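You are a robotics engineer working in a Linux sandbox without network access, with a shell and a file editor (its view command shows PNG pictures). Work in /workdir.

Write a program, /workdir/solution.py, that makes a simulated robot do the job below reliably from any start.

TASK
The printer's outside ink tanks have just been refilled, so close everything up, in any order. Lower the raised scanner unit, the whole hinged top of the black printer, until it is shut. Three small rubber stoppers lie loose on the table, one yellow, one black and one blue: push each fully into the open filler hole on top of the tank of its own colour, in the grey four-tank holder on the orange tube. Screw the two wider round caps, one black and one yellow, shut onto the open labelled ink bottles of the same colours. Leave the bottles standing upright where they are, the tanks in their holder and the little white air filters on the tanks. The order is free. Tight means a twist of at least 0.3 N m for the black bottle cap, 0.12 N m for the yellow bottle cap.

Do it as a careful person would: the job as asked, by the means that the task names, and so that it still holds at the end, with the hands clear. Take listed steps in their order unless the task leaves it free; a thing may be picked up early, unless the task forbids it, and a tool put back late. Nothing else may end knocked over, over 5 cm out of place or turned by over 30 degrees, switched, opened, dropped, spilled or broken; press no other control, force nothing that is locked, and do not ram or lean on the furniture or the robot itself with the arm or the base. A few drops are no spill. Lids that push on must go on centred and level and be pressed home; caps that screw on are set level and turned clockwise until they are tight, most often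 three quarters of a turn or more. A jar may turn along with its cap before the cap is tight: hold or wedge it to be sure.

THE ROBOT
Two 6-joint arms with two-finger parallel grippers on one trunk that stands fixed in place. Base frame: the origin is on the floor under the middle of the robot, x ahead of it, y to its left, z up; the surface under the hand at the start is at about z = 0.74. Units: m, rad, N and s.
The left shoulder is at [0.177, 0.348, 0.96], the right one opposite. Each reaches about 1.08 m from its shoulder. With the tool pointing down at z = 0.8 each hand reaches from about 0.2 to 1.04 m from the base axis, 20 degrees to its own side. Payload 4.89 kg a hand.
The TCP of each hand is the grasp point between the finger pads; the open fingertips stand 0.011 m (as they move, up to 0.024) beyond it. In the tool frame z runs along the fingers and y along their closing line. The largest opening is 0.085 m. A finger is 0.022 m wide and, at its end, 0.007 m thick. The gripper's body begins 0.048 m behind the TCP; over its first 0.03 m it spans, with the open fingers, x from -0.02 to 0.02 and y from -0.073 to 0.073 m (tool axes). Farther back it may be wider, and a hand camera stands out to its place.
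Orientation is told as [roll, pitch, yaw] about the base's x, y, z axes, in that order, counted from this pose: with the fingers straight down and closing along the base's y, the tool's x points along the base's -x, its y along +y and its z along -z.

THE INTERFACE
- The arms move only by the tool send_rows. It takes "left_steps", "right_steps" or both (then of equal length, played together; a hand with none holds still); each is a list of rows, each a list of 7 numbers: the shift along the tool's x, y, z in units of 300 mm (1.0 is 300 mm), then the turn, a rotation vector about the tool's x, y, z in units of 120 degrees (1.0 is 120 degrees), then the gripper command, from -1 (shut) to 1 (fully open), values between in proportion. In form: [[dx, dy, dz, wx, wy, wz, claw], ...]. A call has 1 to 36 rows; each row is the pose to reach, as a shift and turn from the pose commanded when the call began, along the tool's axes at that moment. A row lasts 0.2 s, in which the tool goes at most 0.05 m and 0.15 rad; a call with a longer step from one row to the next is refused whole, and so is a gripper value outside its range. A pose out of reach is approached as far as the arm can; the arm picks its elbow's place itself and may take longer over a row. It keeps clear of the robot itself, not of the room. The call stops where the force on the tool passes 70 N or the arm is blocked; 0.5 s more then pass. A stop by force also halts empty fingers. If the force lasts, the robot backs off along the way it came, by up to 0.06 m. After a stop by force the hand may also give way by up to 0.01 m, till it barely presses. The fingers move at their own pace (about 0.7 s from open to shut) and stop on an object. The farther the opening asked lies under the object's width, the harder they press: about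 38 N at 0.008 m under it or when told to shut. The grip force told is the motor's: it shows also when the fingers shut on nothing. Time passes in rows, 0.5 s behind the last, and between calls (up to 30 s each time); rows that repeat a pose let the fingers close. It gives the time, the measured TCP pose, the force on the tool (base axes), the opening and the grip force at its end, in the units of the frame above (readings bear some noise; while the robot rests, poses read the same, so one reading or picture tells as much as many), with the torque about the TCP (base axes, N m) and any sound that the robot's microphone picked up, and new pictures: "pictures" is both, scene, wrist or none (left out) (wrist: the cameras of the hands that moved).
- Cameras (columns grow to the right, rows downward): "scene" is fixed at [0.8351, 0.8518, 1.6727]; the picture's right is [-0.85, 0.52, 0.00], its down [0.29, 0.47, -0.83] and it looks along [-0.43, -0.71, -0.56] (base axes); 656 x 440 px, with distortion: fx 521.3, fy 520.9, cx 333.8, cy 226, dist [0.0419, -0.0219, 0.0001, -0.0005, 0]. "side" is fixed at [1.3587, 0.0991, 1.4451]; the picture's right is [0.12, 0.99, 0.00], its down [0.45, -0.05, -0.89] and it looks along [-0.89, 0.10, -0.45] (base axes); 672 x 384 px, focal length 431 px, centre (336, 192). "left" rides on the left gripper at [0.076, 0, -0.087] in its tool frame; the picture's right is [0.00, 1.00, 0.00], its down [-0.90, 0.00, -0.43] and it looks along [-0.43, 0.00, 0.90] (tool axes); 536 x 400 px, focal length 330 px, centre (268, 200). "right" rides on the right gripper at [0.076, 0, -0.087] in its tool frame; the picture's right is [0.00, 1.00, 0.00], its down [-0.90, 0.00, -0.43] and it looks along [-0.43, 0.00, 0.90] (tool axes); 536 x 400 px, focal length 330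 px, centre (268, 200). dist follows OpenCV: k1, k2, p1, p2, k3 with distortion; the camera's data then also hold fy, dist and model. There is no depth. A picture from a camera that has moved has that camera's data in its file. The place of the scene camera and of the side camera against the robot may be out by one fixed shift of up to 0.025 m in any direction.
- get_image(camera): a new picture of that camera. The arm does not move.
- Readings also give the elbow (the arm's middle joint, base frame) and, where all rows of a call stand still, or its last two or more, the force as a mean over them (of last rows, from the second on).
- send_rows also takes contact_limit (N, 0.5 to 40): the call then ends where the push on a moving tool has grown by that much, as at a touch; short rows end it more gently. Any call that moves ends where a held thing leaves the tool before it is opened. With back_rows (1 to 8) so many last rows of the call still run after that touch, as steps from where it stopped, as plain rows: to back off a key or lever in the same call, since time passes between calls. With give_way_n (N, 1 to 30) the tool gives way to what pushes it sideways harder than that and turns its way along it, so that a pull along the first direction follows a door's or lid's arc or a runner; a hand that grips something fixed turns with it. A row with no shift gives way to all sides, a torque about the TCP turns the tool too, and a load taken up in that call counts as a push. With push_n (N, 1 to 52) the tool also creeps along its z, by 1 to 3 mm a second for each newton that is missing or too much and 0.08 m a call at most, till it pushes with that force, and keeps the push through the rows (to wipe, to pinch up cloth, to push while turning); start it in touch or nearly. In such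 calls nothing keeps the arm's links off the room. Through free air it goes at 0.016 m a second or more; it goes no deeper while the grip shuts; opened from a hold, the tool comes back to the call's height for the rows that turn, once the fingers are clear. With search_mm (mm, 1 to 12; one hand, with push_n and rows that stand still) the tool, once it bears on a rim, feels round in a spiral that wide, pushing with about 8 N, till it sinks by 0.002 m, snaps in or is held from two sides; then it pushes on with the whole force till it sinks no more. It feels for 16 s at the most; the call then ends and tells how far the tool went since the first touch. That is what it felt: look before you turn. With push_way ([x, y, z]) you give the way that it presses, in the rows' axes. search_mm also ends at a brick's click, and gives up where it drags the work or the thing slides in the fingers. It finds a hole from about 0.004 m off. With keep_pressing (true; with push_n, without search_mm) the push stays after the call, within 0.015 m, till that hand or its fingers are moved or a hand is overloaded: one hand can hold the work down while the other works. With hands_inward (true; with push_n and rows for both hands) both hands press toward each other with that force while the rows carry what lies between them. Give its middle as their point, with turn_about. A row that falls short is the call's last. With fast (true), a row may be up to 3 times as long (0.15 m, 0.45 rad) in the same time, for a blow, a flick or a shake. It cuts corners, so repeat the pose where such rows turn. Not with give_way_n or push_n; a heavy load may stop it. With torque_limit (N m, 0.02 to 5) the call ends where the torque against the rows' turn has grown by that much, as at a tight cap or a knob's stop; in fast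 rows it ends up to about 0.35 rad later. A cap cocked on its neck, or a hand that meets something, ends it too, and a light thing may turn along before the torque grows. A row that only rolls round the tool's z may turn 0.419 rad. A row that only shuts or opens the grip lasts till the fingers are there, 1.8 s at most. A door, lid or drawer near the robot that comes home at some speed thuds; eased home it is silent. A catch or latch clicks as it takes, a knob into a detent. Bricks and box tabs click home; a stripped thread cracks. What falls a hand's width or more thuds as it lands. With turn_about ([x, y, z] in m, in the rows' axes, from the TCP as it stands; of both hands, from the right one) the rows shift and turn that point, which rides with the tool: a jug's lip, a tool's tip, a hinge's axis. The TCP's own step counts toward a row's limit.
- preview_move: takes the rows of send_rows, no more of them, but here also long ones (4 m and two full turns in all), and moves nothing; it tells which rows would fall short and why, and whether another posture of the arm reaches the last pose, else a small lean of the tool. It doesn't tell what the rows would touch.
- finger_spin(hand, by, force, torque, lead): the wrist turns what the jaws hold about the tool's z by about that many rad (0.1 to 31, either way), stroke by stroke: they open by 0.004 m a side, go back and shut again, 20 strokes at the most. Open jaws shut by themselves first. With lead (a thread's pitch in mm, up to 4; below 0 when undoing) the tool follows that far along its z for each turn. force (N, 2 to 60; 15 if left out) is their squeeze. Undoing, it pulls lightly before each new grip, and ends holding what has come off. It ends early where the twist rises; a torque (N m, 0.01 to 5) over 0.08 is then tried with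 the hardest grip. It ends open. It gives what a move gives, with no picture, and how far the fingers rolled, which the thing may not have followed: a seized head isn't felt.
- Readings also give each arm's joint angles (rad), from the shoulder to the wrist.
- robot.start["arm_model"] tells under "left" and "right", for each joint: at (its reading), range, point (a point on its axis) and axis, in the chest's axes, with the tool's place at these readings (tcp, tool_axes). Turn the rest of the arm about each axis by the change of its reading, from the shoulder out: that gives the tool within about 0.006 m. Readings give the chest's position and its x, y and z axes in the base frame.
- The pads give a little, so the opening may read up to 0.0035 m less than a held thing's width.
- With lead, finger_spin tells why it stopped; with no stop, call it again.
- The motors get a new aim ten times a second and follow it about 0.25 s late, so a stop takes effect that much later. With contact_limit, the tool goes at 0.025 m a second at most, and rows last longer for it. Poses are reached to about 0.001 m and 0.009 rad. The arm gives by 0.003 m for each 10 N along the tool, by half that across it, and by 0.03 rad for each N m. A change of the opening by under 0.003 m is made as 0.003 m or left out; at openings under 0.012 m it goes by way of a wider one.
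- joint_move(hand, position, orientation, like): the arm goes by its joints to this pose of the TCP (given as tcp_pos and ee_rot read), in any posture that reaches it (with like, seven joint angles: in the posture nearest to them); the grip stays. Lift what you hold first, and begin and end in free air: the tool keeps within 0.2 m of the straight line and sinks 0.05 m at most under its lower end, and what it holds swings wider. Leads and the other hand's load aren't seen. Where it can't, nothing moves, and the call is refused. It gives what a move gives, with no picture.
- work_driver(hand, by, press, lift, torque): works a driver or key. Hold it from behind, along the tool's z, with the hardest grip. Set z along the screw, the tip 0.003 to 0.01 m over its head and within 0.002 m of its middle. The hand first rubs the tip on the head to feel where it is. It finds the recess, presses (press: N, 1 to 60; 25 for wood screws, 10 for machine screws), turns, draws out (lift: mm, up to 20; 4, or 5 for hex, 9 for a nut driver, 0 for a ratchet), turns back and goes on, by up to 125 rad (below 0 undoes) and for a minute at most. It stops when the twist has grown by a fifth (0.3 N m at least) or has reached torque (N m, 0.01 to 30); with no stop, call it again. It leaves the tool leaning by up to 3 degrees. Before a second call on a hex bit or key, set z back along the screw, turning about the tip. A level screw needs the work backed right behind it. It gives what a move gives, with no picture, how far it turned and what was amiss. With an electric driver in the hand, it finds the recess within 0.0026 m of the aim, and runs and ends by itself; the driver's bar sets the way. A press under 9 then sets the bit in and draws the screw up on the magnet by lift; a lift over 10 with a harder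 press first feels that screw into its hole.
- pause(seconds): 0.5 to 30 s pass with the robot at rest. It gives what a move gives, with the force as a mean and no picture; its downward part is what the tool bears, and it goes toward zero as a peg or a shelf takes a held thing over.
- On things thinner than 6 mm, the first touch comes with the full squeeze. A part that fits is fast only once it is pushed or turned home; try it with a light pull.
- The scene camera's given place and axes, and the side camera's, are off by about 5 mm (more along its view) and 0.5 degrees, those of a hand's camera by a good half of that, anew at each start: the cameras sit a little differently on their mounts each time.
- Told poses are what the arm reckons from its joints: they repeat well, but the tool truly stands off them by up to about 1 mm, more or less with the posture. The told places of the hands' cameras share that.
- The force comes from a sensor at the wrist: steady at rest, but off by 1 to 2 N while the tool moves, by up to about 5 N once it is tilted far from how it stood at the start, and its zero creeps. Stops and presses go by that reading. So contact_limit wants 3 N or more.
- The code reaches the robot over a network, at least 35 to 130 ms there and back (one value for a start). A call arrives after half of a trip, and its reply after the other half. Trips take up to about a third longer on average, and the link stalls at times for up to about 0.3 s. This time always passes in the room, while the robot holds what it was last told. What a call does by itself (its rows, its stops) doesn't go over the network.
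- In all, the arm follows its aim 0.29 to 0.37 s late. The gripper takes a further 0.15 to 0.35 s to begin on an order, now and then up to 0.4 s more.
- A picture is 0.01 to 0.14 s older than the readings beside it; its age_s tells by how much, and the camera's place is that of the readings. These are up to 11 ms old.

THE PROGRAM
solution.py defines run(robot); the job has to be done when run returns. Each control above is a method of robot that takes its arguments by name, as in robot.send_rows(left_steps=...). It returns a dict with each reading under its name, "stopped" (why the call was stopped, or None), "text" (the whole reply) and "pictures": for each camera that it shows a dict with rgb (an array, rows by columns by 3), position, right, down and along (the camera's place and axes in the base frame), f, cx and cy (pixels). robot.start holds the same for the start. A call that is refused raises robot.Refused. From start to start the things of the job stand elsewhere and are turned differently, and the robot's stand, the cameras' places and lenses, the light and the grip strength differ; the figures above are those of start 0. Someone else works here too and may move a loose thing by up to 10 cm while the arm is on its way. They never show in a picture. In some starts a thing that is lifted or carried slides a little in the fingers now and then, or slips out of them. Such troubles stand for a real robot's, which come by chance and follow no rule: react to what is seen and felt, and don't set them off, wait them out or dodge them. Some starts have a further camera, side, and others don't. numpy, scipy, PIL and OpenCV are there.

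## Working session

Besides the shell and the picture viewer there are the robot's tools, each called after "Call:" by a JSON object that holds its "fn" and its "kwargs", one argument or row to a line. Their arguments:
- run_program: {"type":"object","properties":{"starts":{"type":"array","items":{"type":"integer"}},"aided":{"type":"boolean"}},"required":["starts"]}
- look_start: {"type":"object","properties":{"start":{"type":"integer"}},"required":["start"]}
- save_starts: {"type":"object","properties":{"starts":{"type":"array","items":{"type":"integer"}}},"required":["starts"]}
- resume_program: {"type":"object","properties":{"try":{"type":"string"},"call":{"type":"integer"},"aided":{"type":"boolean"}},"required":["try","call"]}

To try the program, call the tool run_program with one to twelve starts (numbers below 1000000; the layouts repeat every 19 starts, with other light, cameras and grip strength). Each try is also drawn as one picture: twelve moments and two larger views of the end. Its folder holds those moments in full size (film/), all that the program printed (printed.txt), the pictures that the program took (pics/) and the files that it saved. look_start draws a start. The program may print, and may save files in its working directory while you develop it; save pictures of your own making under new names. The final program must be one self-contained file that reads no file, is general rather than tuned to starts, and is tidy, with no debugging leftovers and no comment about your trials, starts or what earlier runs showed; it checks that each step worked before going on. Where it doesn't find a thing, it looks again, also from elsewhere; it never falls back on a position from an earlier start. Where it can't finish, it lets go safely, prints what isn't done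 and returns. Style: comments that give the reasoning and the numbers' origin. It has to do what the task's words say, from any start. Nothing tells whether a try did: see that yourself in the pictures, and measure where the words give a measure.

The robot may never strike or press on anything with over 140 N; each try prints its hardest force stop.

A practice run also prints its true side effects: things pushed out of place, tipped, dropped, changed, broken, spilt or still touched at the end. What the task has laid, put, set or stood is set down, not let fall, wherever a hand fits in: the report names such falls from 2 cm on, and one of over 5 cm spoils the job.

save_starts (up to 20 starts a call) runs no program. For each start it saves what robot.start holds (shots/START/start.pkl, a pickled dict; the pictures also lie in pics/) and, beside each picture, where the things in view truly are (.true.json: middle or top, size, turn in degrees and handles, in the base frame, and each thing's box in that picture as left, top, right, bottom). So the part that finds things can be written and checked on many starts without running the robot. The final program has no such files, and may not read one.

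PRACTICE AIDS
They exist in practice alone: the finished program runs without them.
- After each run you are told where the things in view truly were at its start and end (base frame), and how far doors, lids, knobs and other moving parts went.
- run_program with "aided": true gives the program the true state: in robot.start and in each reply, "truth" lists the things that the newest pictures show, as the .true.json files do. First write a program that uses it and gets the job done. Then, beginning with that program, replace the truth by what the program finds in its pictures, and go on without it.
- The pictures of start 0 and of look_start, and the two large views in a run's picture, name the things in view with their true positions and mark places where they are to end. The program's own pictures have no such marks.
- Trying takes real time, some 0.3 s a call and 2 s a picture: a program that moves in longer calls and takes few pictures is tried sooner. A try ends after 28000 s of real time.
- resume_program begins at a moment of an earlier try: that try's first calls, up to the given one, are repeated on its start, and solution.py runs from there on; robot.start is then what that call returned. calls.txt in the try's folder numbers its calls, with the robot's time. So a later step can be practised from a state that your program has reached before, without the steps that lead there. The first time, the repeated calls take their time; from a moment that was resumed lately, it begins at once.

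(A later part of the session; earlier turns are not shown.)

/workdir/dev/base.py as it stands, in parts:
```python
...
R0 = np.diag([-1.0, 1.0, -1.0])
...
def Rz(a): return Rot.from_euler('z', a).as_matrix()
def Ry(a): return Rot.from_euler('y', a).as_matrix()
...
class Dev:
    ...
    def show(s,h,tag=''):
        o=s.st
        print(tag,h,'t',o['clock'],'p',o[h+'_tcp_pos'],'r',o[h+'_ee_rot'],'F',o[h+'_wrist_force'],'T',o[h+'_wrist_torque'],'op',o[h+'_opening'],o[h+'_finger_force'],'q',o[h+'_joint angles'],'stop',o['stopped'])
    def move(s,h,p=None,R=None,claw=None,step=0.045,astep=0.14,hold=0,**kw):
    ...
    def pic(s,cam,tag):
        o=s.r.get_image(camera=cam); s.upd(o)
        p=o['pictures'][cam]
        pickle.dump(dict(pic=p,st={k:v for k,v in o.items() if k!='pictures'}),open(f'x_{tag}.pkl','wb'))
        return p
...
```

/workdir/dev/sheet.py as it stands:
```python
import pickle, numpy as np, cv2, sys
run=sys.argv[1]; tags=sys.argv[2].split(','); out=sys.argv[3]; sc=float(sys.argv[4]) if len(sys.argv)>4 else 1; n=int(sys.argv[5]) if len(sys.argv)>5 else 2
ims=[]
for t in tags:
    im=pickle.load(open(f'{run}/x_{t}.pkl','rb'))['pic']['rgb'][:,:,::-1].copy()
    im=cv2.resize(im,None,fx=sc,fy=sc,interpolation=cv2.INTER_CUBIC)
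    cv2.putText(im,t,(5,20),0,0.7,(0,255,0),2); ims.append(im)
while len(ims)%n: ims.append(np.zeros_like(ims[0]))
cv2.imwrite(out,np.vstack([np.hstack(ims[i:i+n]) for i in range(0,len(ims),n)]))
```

View /workdir/v/a.png

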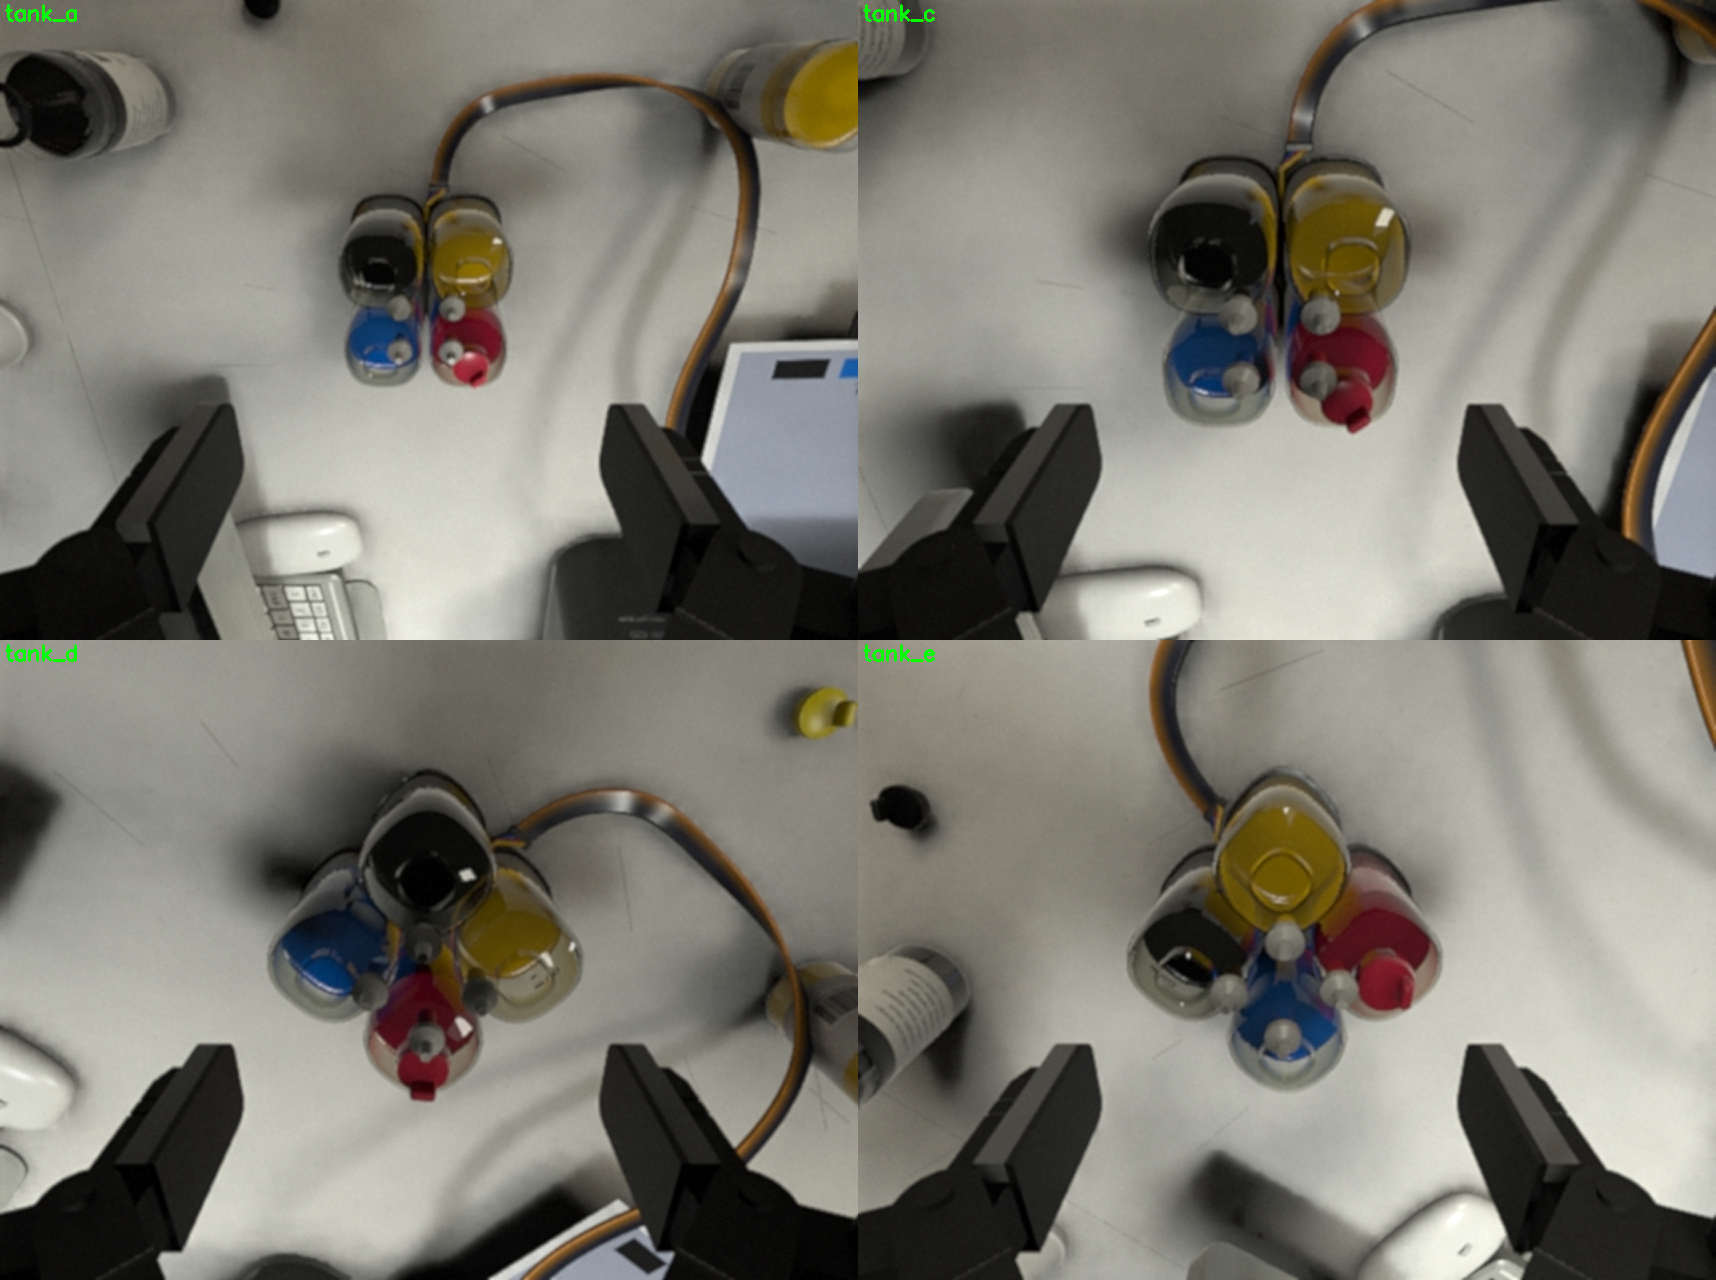

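View /workdir/v/b.png

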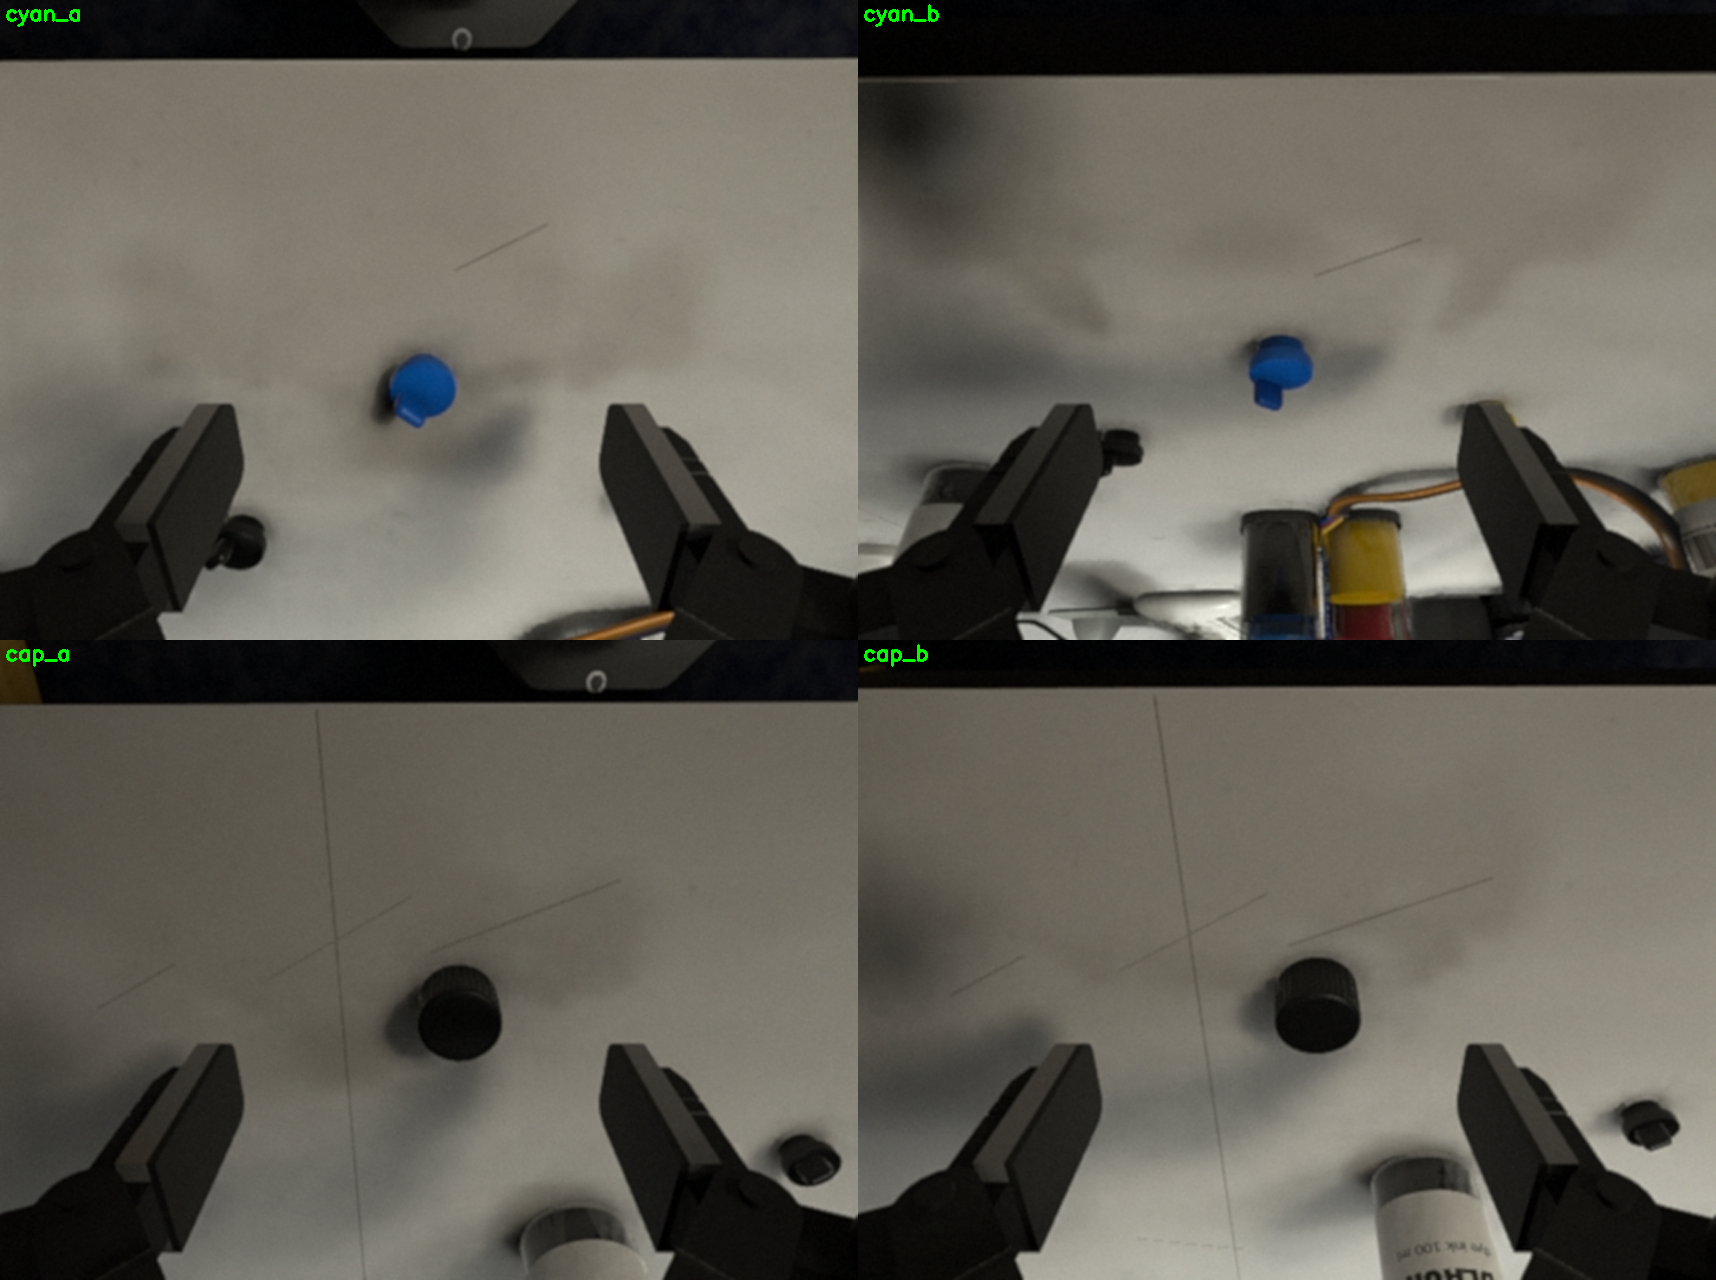

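View /workdir/v/c.png

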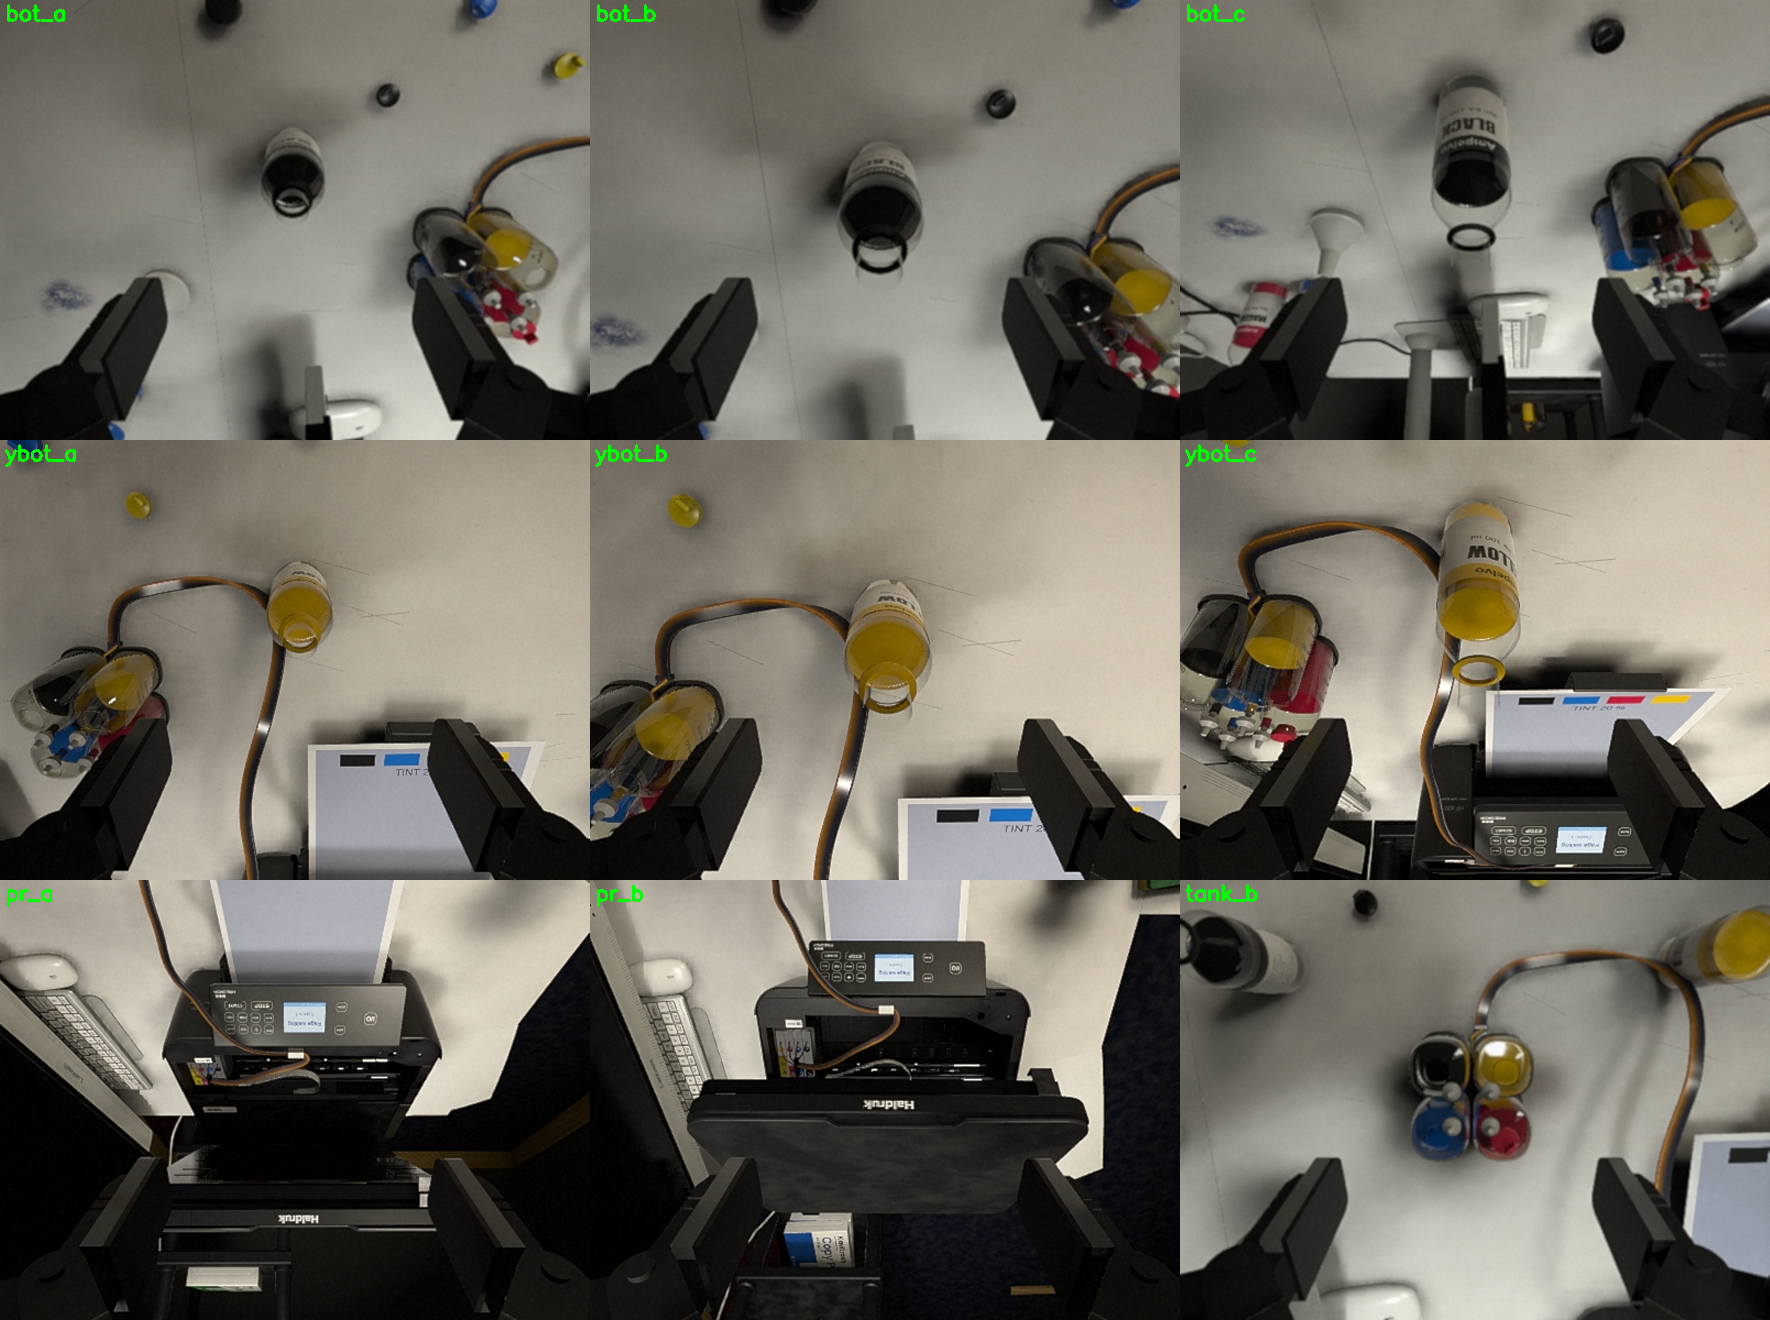

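```bash
cd /workdir; cat > dev/e2.py <<'E'
def cl(w): return w/0.085*2-1
def run(robot):
    d=Dev(robot); h='left'
    d.move(h,[0.40,0.3,1.1],R0)
    d.move(h,[0.40,0.3,0.80],R0)
    for w in (0.0,0.018,0.026,0.034,0.05):
        d.move(h,[0.40,0.3,0.772],R0,claw=cl(w),hold=5)
        d.move(h,[0.40,0.3,0.75],R0,step=0.001,contact_limit=3); d.show(h,'touch %g'%w); d.pic(h,'fing%d'%(w*1000))
    print(d.st['text'])
    d.move(h,[0.40,0.3,0.95],R0,claw=1)
    # side views with right arm parked
    d.move('right',[0.33,-0.4,1.2],R0)
    # left camera sideways: tool looks along -y, tilted, camera on top
    def side(tgt,az,el,dist,tag):
        # camera axis: azimuth az, pointing down by el; camera above the tool
        al=np.array([np.cos(az)*np.cos(el),np.sin(az)*np.cos(el),-np.sin(el)])
        t=el-0.4445
        z=np.array([np.cos(az)*np.cos(t),np.sin(az)*np.cos(t),-np.sin(t)])
        y=np.array([np.sin(az),-np.cos(az),0]); x=np.cross(y,z)
        R=np.c_[x,y,z]
        p=np.array(tgt)-dist*al-R@np.array([0.076,0,-0.087])
        return p,R
    # camera below the tool, looking level at the bottle neck
    h='left'
    R=Rz(-np.pi/2)@Ry(-0.9)@R0
    d.move(h,[0.431,0.3,0.97],Rz(-np.pi/2)@R0)
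    d.move(h,[0.431,0.22,0.90],R); d.show(h); d.pic(h,'s1')
    d.move(h,[0.431,0.19,0.885],R); d.show(h); d.pic(h,'s2')
    d.move(h,[0.431,0.22,0.95],R)
    d.move(h,[0.53,0.06,0.95],R)
    d.move(h,[0.53,0.04,0.89],R); d.show(h); d.pic(h,'s3')
    d.move(h,[0.53,0.06,0.97],R)
    d.move(h,[0.33,0.10,0.97],Rz(-np.pi/2)@R0)
    d.move(h,[0.33,0.14,0.85],Rz(-np.pi/2)@R0); d.pic(h,'s4')
    d.move(h,[0.33,0.14,0.80],Rz(-np.pi/2)@R0); d.pic(h,'s5')
    d.move(h,[0.33,0.15,0.79],Rz(-np.pi/2)@Ry(-0.5)@R0); d.show(h); d.pic(h,'s6')
    d.move(h,[0.33,0.15,0.85],Rz(-np.pi/2)@R0)
    d.move(h,[0.33,-0.05,0.85],Rz(-np.pi/2)@R0); d.pic(h,'s7')
    d.move(h,[0.33,-0.05,0.775],Rz(-np.pi/2)@R0); d.pic(h,'s8')
    d.move(h,[0.33,-0.04,0.775],Rz(-np.pi/2)@Ry(-0.55)@R0); d.show(h); d.pic(h,'s9')
    d.move(h,[0.33,-0.05,0.80],Rz(-np.pi/2)@R0,claw=cl(0.032),hold=4)
    d.move(h,[0.33,-0.05,0.766],Rz(-np.pi/2)@R0); d.pic(h,'s10')
    d.move(h,claw=cl(0.012),hold=4); d.show(h,'grip'); d.pic(h,'s11')
    d.move(h,[0.33,-0.05,0.95]); d.show(h,'lift'); d.pic(h,'s12')
    d.move(h,[0.42,-0.05,1.0],R0); d.pic(h,'s13')
    h='right'
    d.move(h,[0.40,-0.3,1.1],Rz(np.pi/2)@R0)
    d.move(h,[0.42,-0.14,1.02],Rz(np.pi/2)@Ry(-1.1)@R0); d.show(h); d.pic(h,'s14')
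    d.move(h,[0.42,-0.10,1.02],Rz(np.pi/2)@Ry(-1.1)@R0); d.show(h); d.pic(h,'s15')
    d.move('left',[0.42,-0.05,1.0],Rz(-np.pi/2)@R0); d.pic('right','s16')
    print(d.st.get('truth'))
E
cat dev/base.py dev/e2.py > solution.py
```

```text
(no output)
```

Call:
{"fn": "run_program", "kwargs": {
  "starts": [0],
  "aided": true
}}

```text
start 0: the program ran to its end; ended at 75 s after 59 calls; force stops 0; side effects: cyan tank/cap is still touched; picture: runs/003_start0/film.png
truly, at the start (base frame, m): scanner unit middle [0.954, 0.239, 0.987], turned to 31.3 degrees (shut 0.0, open 50.0); cyan tank stopper middle [0.33, -0.05, 0.748], turned -90.0 degrees; cyan ink tank middle [0.552, -0.052, 0.782], turned -90.0 degrees; yellow tank stopper middle [0.37, 0.02, 0.748], turned -90.0 degrees; yellow ink tank middle [0.508, -0.008, 0.782], turned -90.0 degrees; black tank stopper middle [0.39, -0.11, 0.748], turned -90.0 degrees; black ink tank middle [0.507, -0.052, 0.782], turned -90.0 degrees; black ink bottle middle [0.435, -0.183, 0.801], turned -84.0 degrees; yellow ink bottle middle [0.431, 0.138, 0.801], turned -127.0 degrees; spray bottle trigger middle [0.555, 0.587, 0.965], turned to -0.0 degrees (shut 0.0, open 20.0)
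truly, at the end (base frame, m): scanner unit middle [0.954, 0.239, 0.987], turned to 31.3 degrees (shut 0.0, open 50.0); cyan tank stopper middle [0.421, -0.05, 0.983], turned -90.0 degrees; cyan ink tank middle [0.552, -0.052, 0.782], turned -90.0 degrees; yellow tank stopper middle [0.37, 0.02, 0.748], turned -90.0 degrees; yellow ink tank middle [0.508, -0.008, 0.782], turned -90.0 degrees; black tank stopper middle [0.39, -0.11, 0.748], turned -90.0 degrees; black ink tank middle [0.507, -0.052, 0.782], turned -90.0 degrees; black ink bottle middle [0.435, -0.183, 0.801], turned -84.0 degrees; yellow ink bottle middle [0.431, 0.138, 0.801], turned -127.0 degrees; magenta tank stopper middle [0.552, -0.008, 0.825], turned -90.0 degrees; magenta ink tank middle [0.552, -0.008, 0.782], turned -90.0 degrees; ink tank holder middle [0.53, -0.03, 0.746], turned -90.0 degrees; ink tube middle [0.572, 0.106, 0.82]; black bottle cap middle [0.33, -0.23, 0.748], turned -90.0 degrees; yellow bottle cap middle [0.31, 0.15, 0.748], turned -90.0 degrees; funnel middle [0.575, -0.315, 0.769], turned -70.0 degrees
truly, parts that move: scanner unit turns from 0 (shut) to 50 (open) degrees: 31.3 at the start, 31.3 to 31.3 on the way, 31.3 at the end; spray bottle trigger turns from 0 (shut) to 20 (open) degrees: -0 at the start, -0 to -0 on the way, -0 at the end; scan key slides from 0 (shut) to 1 (open) mm: -0 at the start, -0 to -0 on the way, -0 at the end; power key slides from 0 (shut) to 1 (open) mm: -0 at the start, -0 to -0 on the way, -0 at the end; copy key slides from 0 (shut) to 1 (open) mm: -0 at the start, -0 to -0 on the way, -0 at the end; output tray slides from 0 (shut) to 160 (open) mm: 160 at the start, 160 to 160 on the way, 160 at the end; stop key slides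 from 0 (shut) to 1 (open) mm: -0 at the start, -0 to -0 on the way, -0 at the end; start key slides from 0 (shut) to 1 (open) mm: -0 at the start, -0 to -0 on the way, -0 at the end
, 0.0, 2.354, 2.033, 0.48, -1.765] stop None
[{'name': 'scanner unit', 'centre': [0.954, 0.239, 0.987], 'handles': [[0.814, 0.19, 1.086]], 'moves': 'turns', 'axis': [0.0, 1.0, 0.0], 'pivot': [1.075, 0.25, 0.886], 'now': 31.3, 'shut_open': [0.0, 50.0]}, {'name': 'cyan tank stopper', 'centre': [0.421, -0.05, 0.983], 'size': [0.018, 0.018, 0.017], 'yaw': -90.0, 'tilt': 5, 'foot_top_z': [0.974, 0.992]}, {'name': 'cyan ink tank', 'centre': [0.552, -0.052, 0.782], 'size': [0.041, 0.041, 0.078], 'yaw': -90.0, 'tilt': 0, 'foot_top_z': [0.743, 0.822]}, {'name': 'yellow tank stopper', 'centre': [0.37, 0.02, 0.748], 'size': [0.018, 0.018, 0.017], 'yaw': -90.0, 'tilt': 0, 'foot_top_z': [0.74, 0.757]}, {'name': 'yellow ink tank', 'centre': [0.508, -0.008, 0.782], 'size': [0.041, 0.041, 0.078], 'yaw': -90.0, 'tilt': 0, 'foot_top_z': [0.743, 0.822]}, {'name': 'black tank stopper', 'centre': [0.39, -0.11, 0.748], 'size': [0.018, 0.018, 0.017], 'yaw': -90.0, 'tilt': 0, 'foot_top_z': [0.74, 0.757]}, {'name': 'black ink tank', 'centre': [0.507, -0.052, 0.782], 'size': [0.041, 0.041, 0.078], 'yaw': -90.0, 'tilt': 0, 'foot_top_z': [0.743, 0.822]}, {'name': 'black ink bottle', 'centre': [0.435, -0.183, 0.801], 'size': [0.042, 0.042, 0.123], 'yaw': -84.0, 'tilt': 0, 'foot_top_z': [0.74, 0.863]}, {'name': 'yellow ink bottle', 'centre': [0.431, 0.138, 0.801], 'size': [0.042, 0.042, 0.123], 'yaw': -127.0, 'tilt': 0, 'foot_top_z': [0.74, 0.863]}, {'name': 'magenta tank stopper', 'centre': [0.552, -0.008, 0.825], 'size': [0.018, 0.018, 0.017], 'yaw': -90.0, 'tilt': 0, 'foot_top_z': [0.816, 0.833]}, {'name': 'magenta ink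 tank', 'centre': [0.552, -0.008, 0.782], 'size': [0.041, 0.041, 0.078], 'yaw': -90.0, 'tilt': 0, 'foot_top_z': [0.743, 0.822]}, {'name': 'ink tank holder', 'centre': [0.53, -0.03, 0.746], 'size': [0.089, 0.09, 0.012], 'yaw': -90.0, 'tilt': 0, 'foot_top_z': [0.74, 0.752]}, {'name': 'ink tube', 'centre': [0.572, 0.106, 0.82], 'corners': [[0.777, 0.219, 0.882], [0.778, 0.238, 0.881], [0.428, 0.09, 0.749], [0.468, -0.021, 0.743]], 'top_z': 0.889}, {'name': 'black bottle cap', 'centre': [0.33, -0.23, 0.748], 'size': [0.024, 0.024, 0.016], 'yaw': -90.0, 'tilt': 0, 'foot_top_z': [0.74, 0.756]}, {'name': 'yellow bottle cap', 'centre': [0.31, 0.15, 0.748], 'size': [0.024, 0.024, 0.016], 'yaw': -90.0, 'tilt': 0, 'foot_top_z': [0.74, 0.756]}, {'name': 'funnel', 'centre': [0.575, -0.315, 0.769], 'size': [0.058, 0.05, 0.058], 'yaw': -70.0, 'tilt': 0, 'foot_top_z': [0.74, 0.798]}]
```

```bash
cd /workdir; R=runs/003_start0; cut -c1-260 $R/printed.txt | head -40; python3 dev/sheet.py $R s1,s2,s3,s6,s9,s11 v/a.png 1.2 3; python3 dev/sheet.py $R s12,s14,s15,s16 v/b.png 1.6
```

```text
touch 0 left t 9.1 p [0.4006, 0.3001, 0.7639] r [-0.004, 0.0, 0.0] F [-0.2, 0.1, 0.5] T [-0.02, -0.02, 0.01] op 0.0 30.2 q [-0.044, 0.234, 0.0, 2.552, 2.786, 1.567, -0.044] stop stopped in row 10 (left hand): the force on the tool changed by as much as was ask
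touch 0.018 left t 13.6 p [0.4001, 0.3001, 0.7643] r [0.005, -0.004, 0.0] F [0.3, 0.2, 1.1] T [-0.04, 0.03, 0.01] op 0.0181 0.0 q [-0.038, 0.234, 0.0, 2.553, 2.791, 1.574, -0.038] stop stopped in row 11 (left hand): the force on the tool changed by as much as 
touch 0.026 left t 18.3 p [0.3998, 0.3005, 0.7637] r [-0.002, 0.0, 0.0] F [0.1, 0.3, 0.8] T [-0.04, 0.01, -0.01] op 0.026 0.1 q [-0.044, 0.232, 0.0, 2.553, 2.786, 1.569, -0.045] stop stopped in row 11 (left hand): the force on the tool changed by as much as wa
touch 0.034 left t 23.1 p [0.3999, 0.3, 0.7634] r [-0.002, 0.002, 0.0] F [0.1, 0.2, 1.0] T [-0.04, -0.01, 0.01] op 0.034 0.1 q [-0.044, 0.236, 0.0, 2.553, 2.789, 1.569, -0.044] stop stopped in row 12 (left hand): the force on the tool changed by as much as was
touch 0.05 left t 28.3 p [0.4001, 0.3003, 0.7609] r [0.003, -0.003, 0.0] F [0.3, 0.0, 1.2] T [-0.02, 0.01, 0.02] op 0.05 0.1 q [-0.038, 0.246, 0.0, 2.555, 2.803, 1.574, -0.04] stop stopped in row 13 (left hand): the force on the tool changed by as much as was 
taken
 left t 37.2 p [0.4311, 0.2201, 0.9005] r [0.01, -0.9, -1.581] F [0.5, 2.3, 1.6] T [-0.08, 0.09, -0.09] op 0.0848 0.0 q [-0.342, -0.01, 0.0, 2.435, 2.03, 0.74, -2.094] stop None
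 left t 38.1 p [0.4306, 0.1897, 0.8852] r [-0.005, -0.9, -1.564] F [0.8, 2.4, 1.5] T [-0.09, 0.13, -0.13] op 0.0848 0.0 q [-0.258, 0.056, 0.0, 2.461, 2.203, 0.71, -1.97] stop None
 left t 42.0 p [0.5303, 0.0395, 0.8905] r [0.007, -0.902, -1.581] F [1.0, 2.3, 1.6] T [-0.08, 0.12, -0.15] op 0.0848 0.0 q [0.117, 0.412, 0.0, 2.133, 2.69, 0.675, -1.389] stop None
 left t 49.0 p [0.3298, 0.1501, 0.7899] r [0.009, -0.499, -1.578] F [0.2, 0.5, 0.7] T [-0.04, 0.05, -0.04] op 0.0848 0.1 q [0.073, 0.19, 0.0, 2.697, 2.934, 1.073, -1.489] stop None
 left t 54.8 p [0.3301, -0.04, 0.775] r [0.002, -0.551, -1.569] F [0.6, 0.9, 0.9] T [-0.07, 0.09, -0.07] op 0.0848 0.1 q [0.572, 0.522, 0.0, 2.361, 3.208, 1.117, -0.92] stop None
grip left t 60.5 p [0.3297, -0.0497, 0.7663] r [-0.002, -0.002, -1.574] F [0.2, 0.2, 0.4] T [-0.04, 0.03, 0.01] op 0.0172 16.5 q [0.799, 0.503, 0.0, 2.042, 2.543, 1.569, -0.775] stop None
lift left t 62.2 p [0.33, -0.0511, 0.9503] r [-0.002, 0.0, -1.574] F [0.3, -0.1, -0.2] T [0.01, 0.06, -0.01] op 0.0172 16.3 q [0.799, 0.19, 0.0, 1.871, 2.061, 1.569, -0.773] stop None
 right t 71.0 p [0.4194, -0.1398, 1.0203] r [0.002, -1.099, 1.566] F [-1.8, 1.5, -1.2] T [0.1, -0.15, -0.31] op 0.0853 0.0 q [-0.199, -0.201, 0.0, 2.339, 1.772, 0.508, -1.983] stop None
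 right t 71.9 p [0.4201, -0.1002, 1.0198] r [0.003, -1.098, 1.573] F [-1.0, 0.8, -1.3] T [0.15, -0.12, -0.19] op 0.0853 0.2 q [-0.084, -0.147, 0.0, 2.354, 2.033, 0.48, -1.765] stop None
[{'name': 'scanner unit', 'centre': [0.954, 0.239, 0.987], 'handles': [[0.814, 0.19, 1.086]], 'moves': 'turns', 'axis': [0.0, 1.0, 0.0], 'pivot': [1.075, 0.25, 0.886], 'now': 31.3, 'shut_open': [0.0, 50.0]}, {'name': 'cyan tank stopper', 'centre': [0.421, -0.0
```

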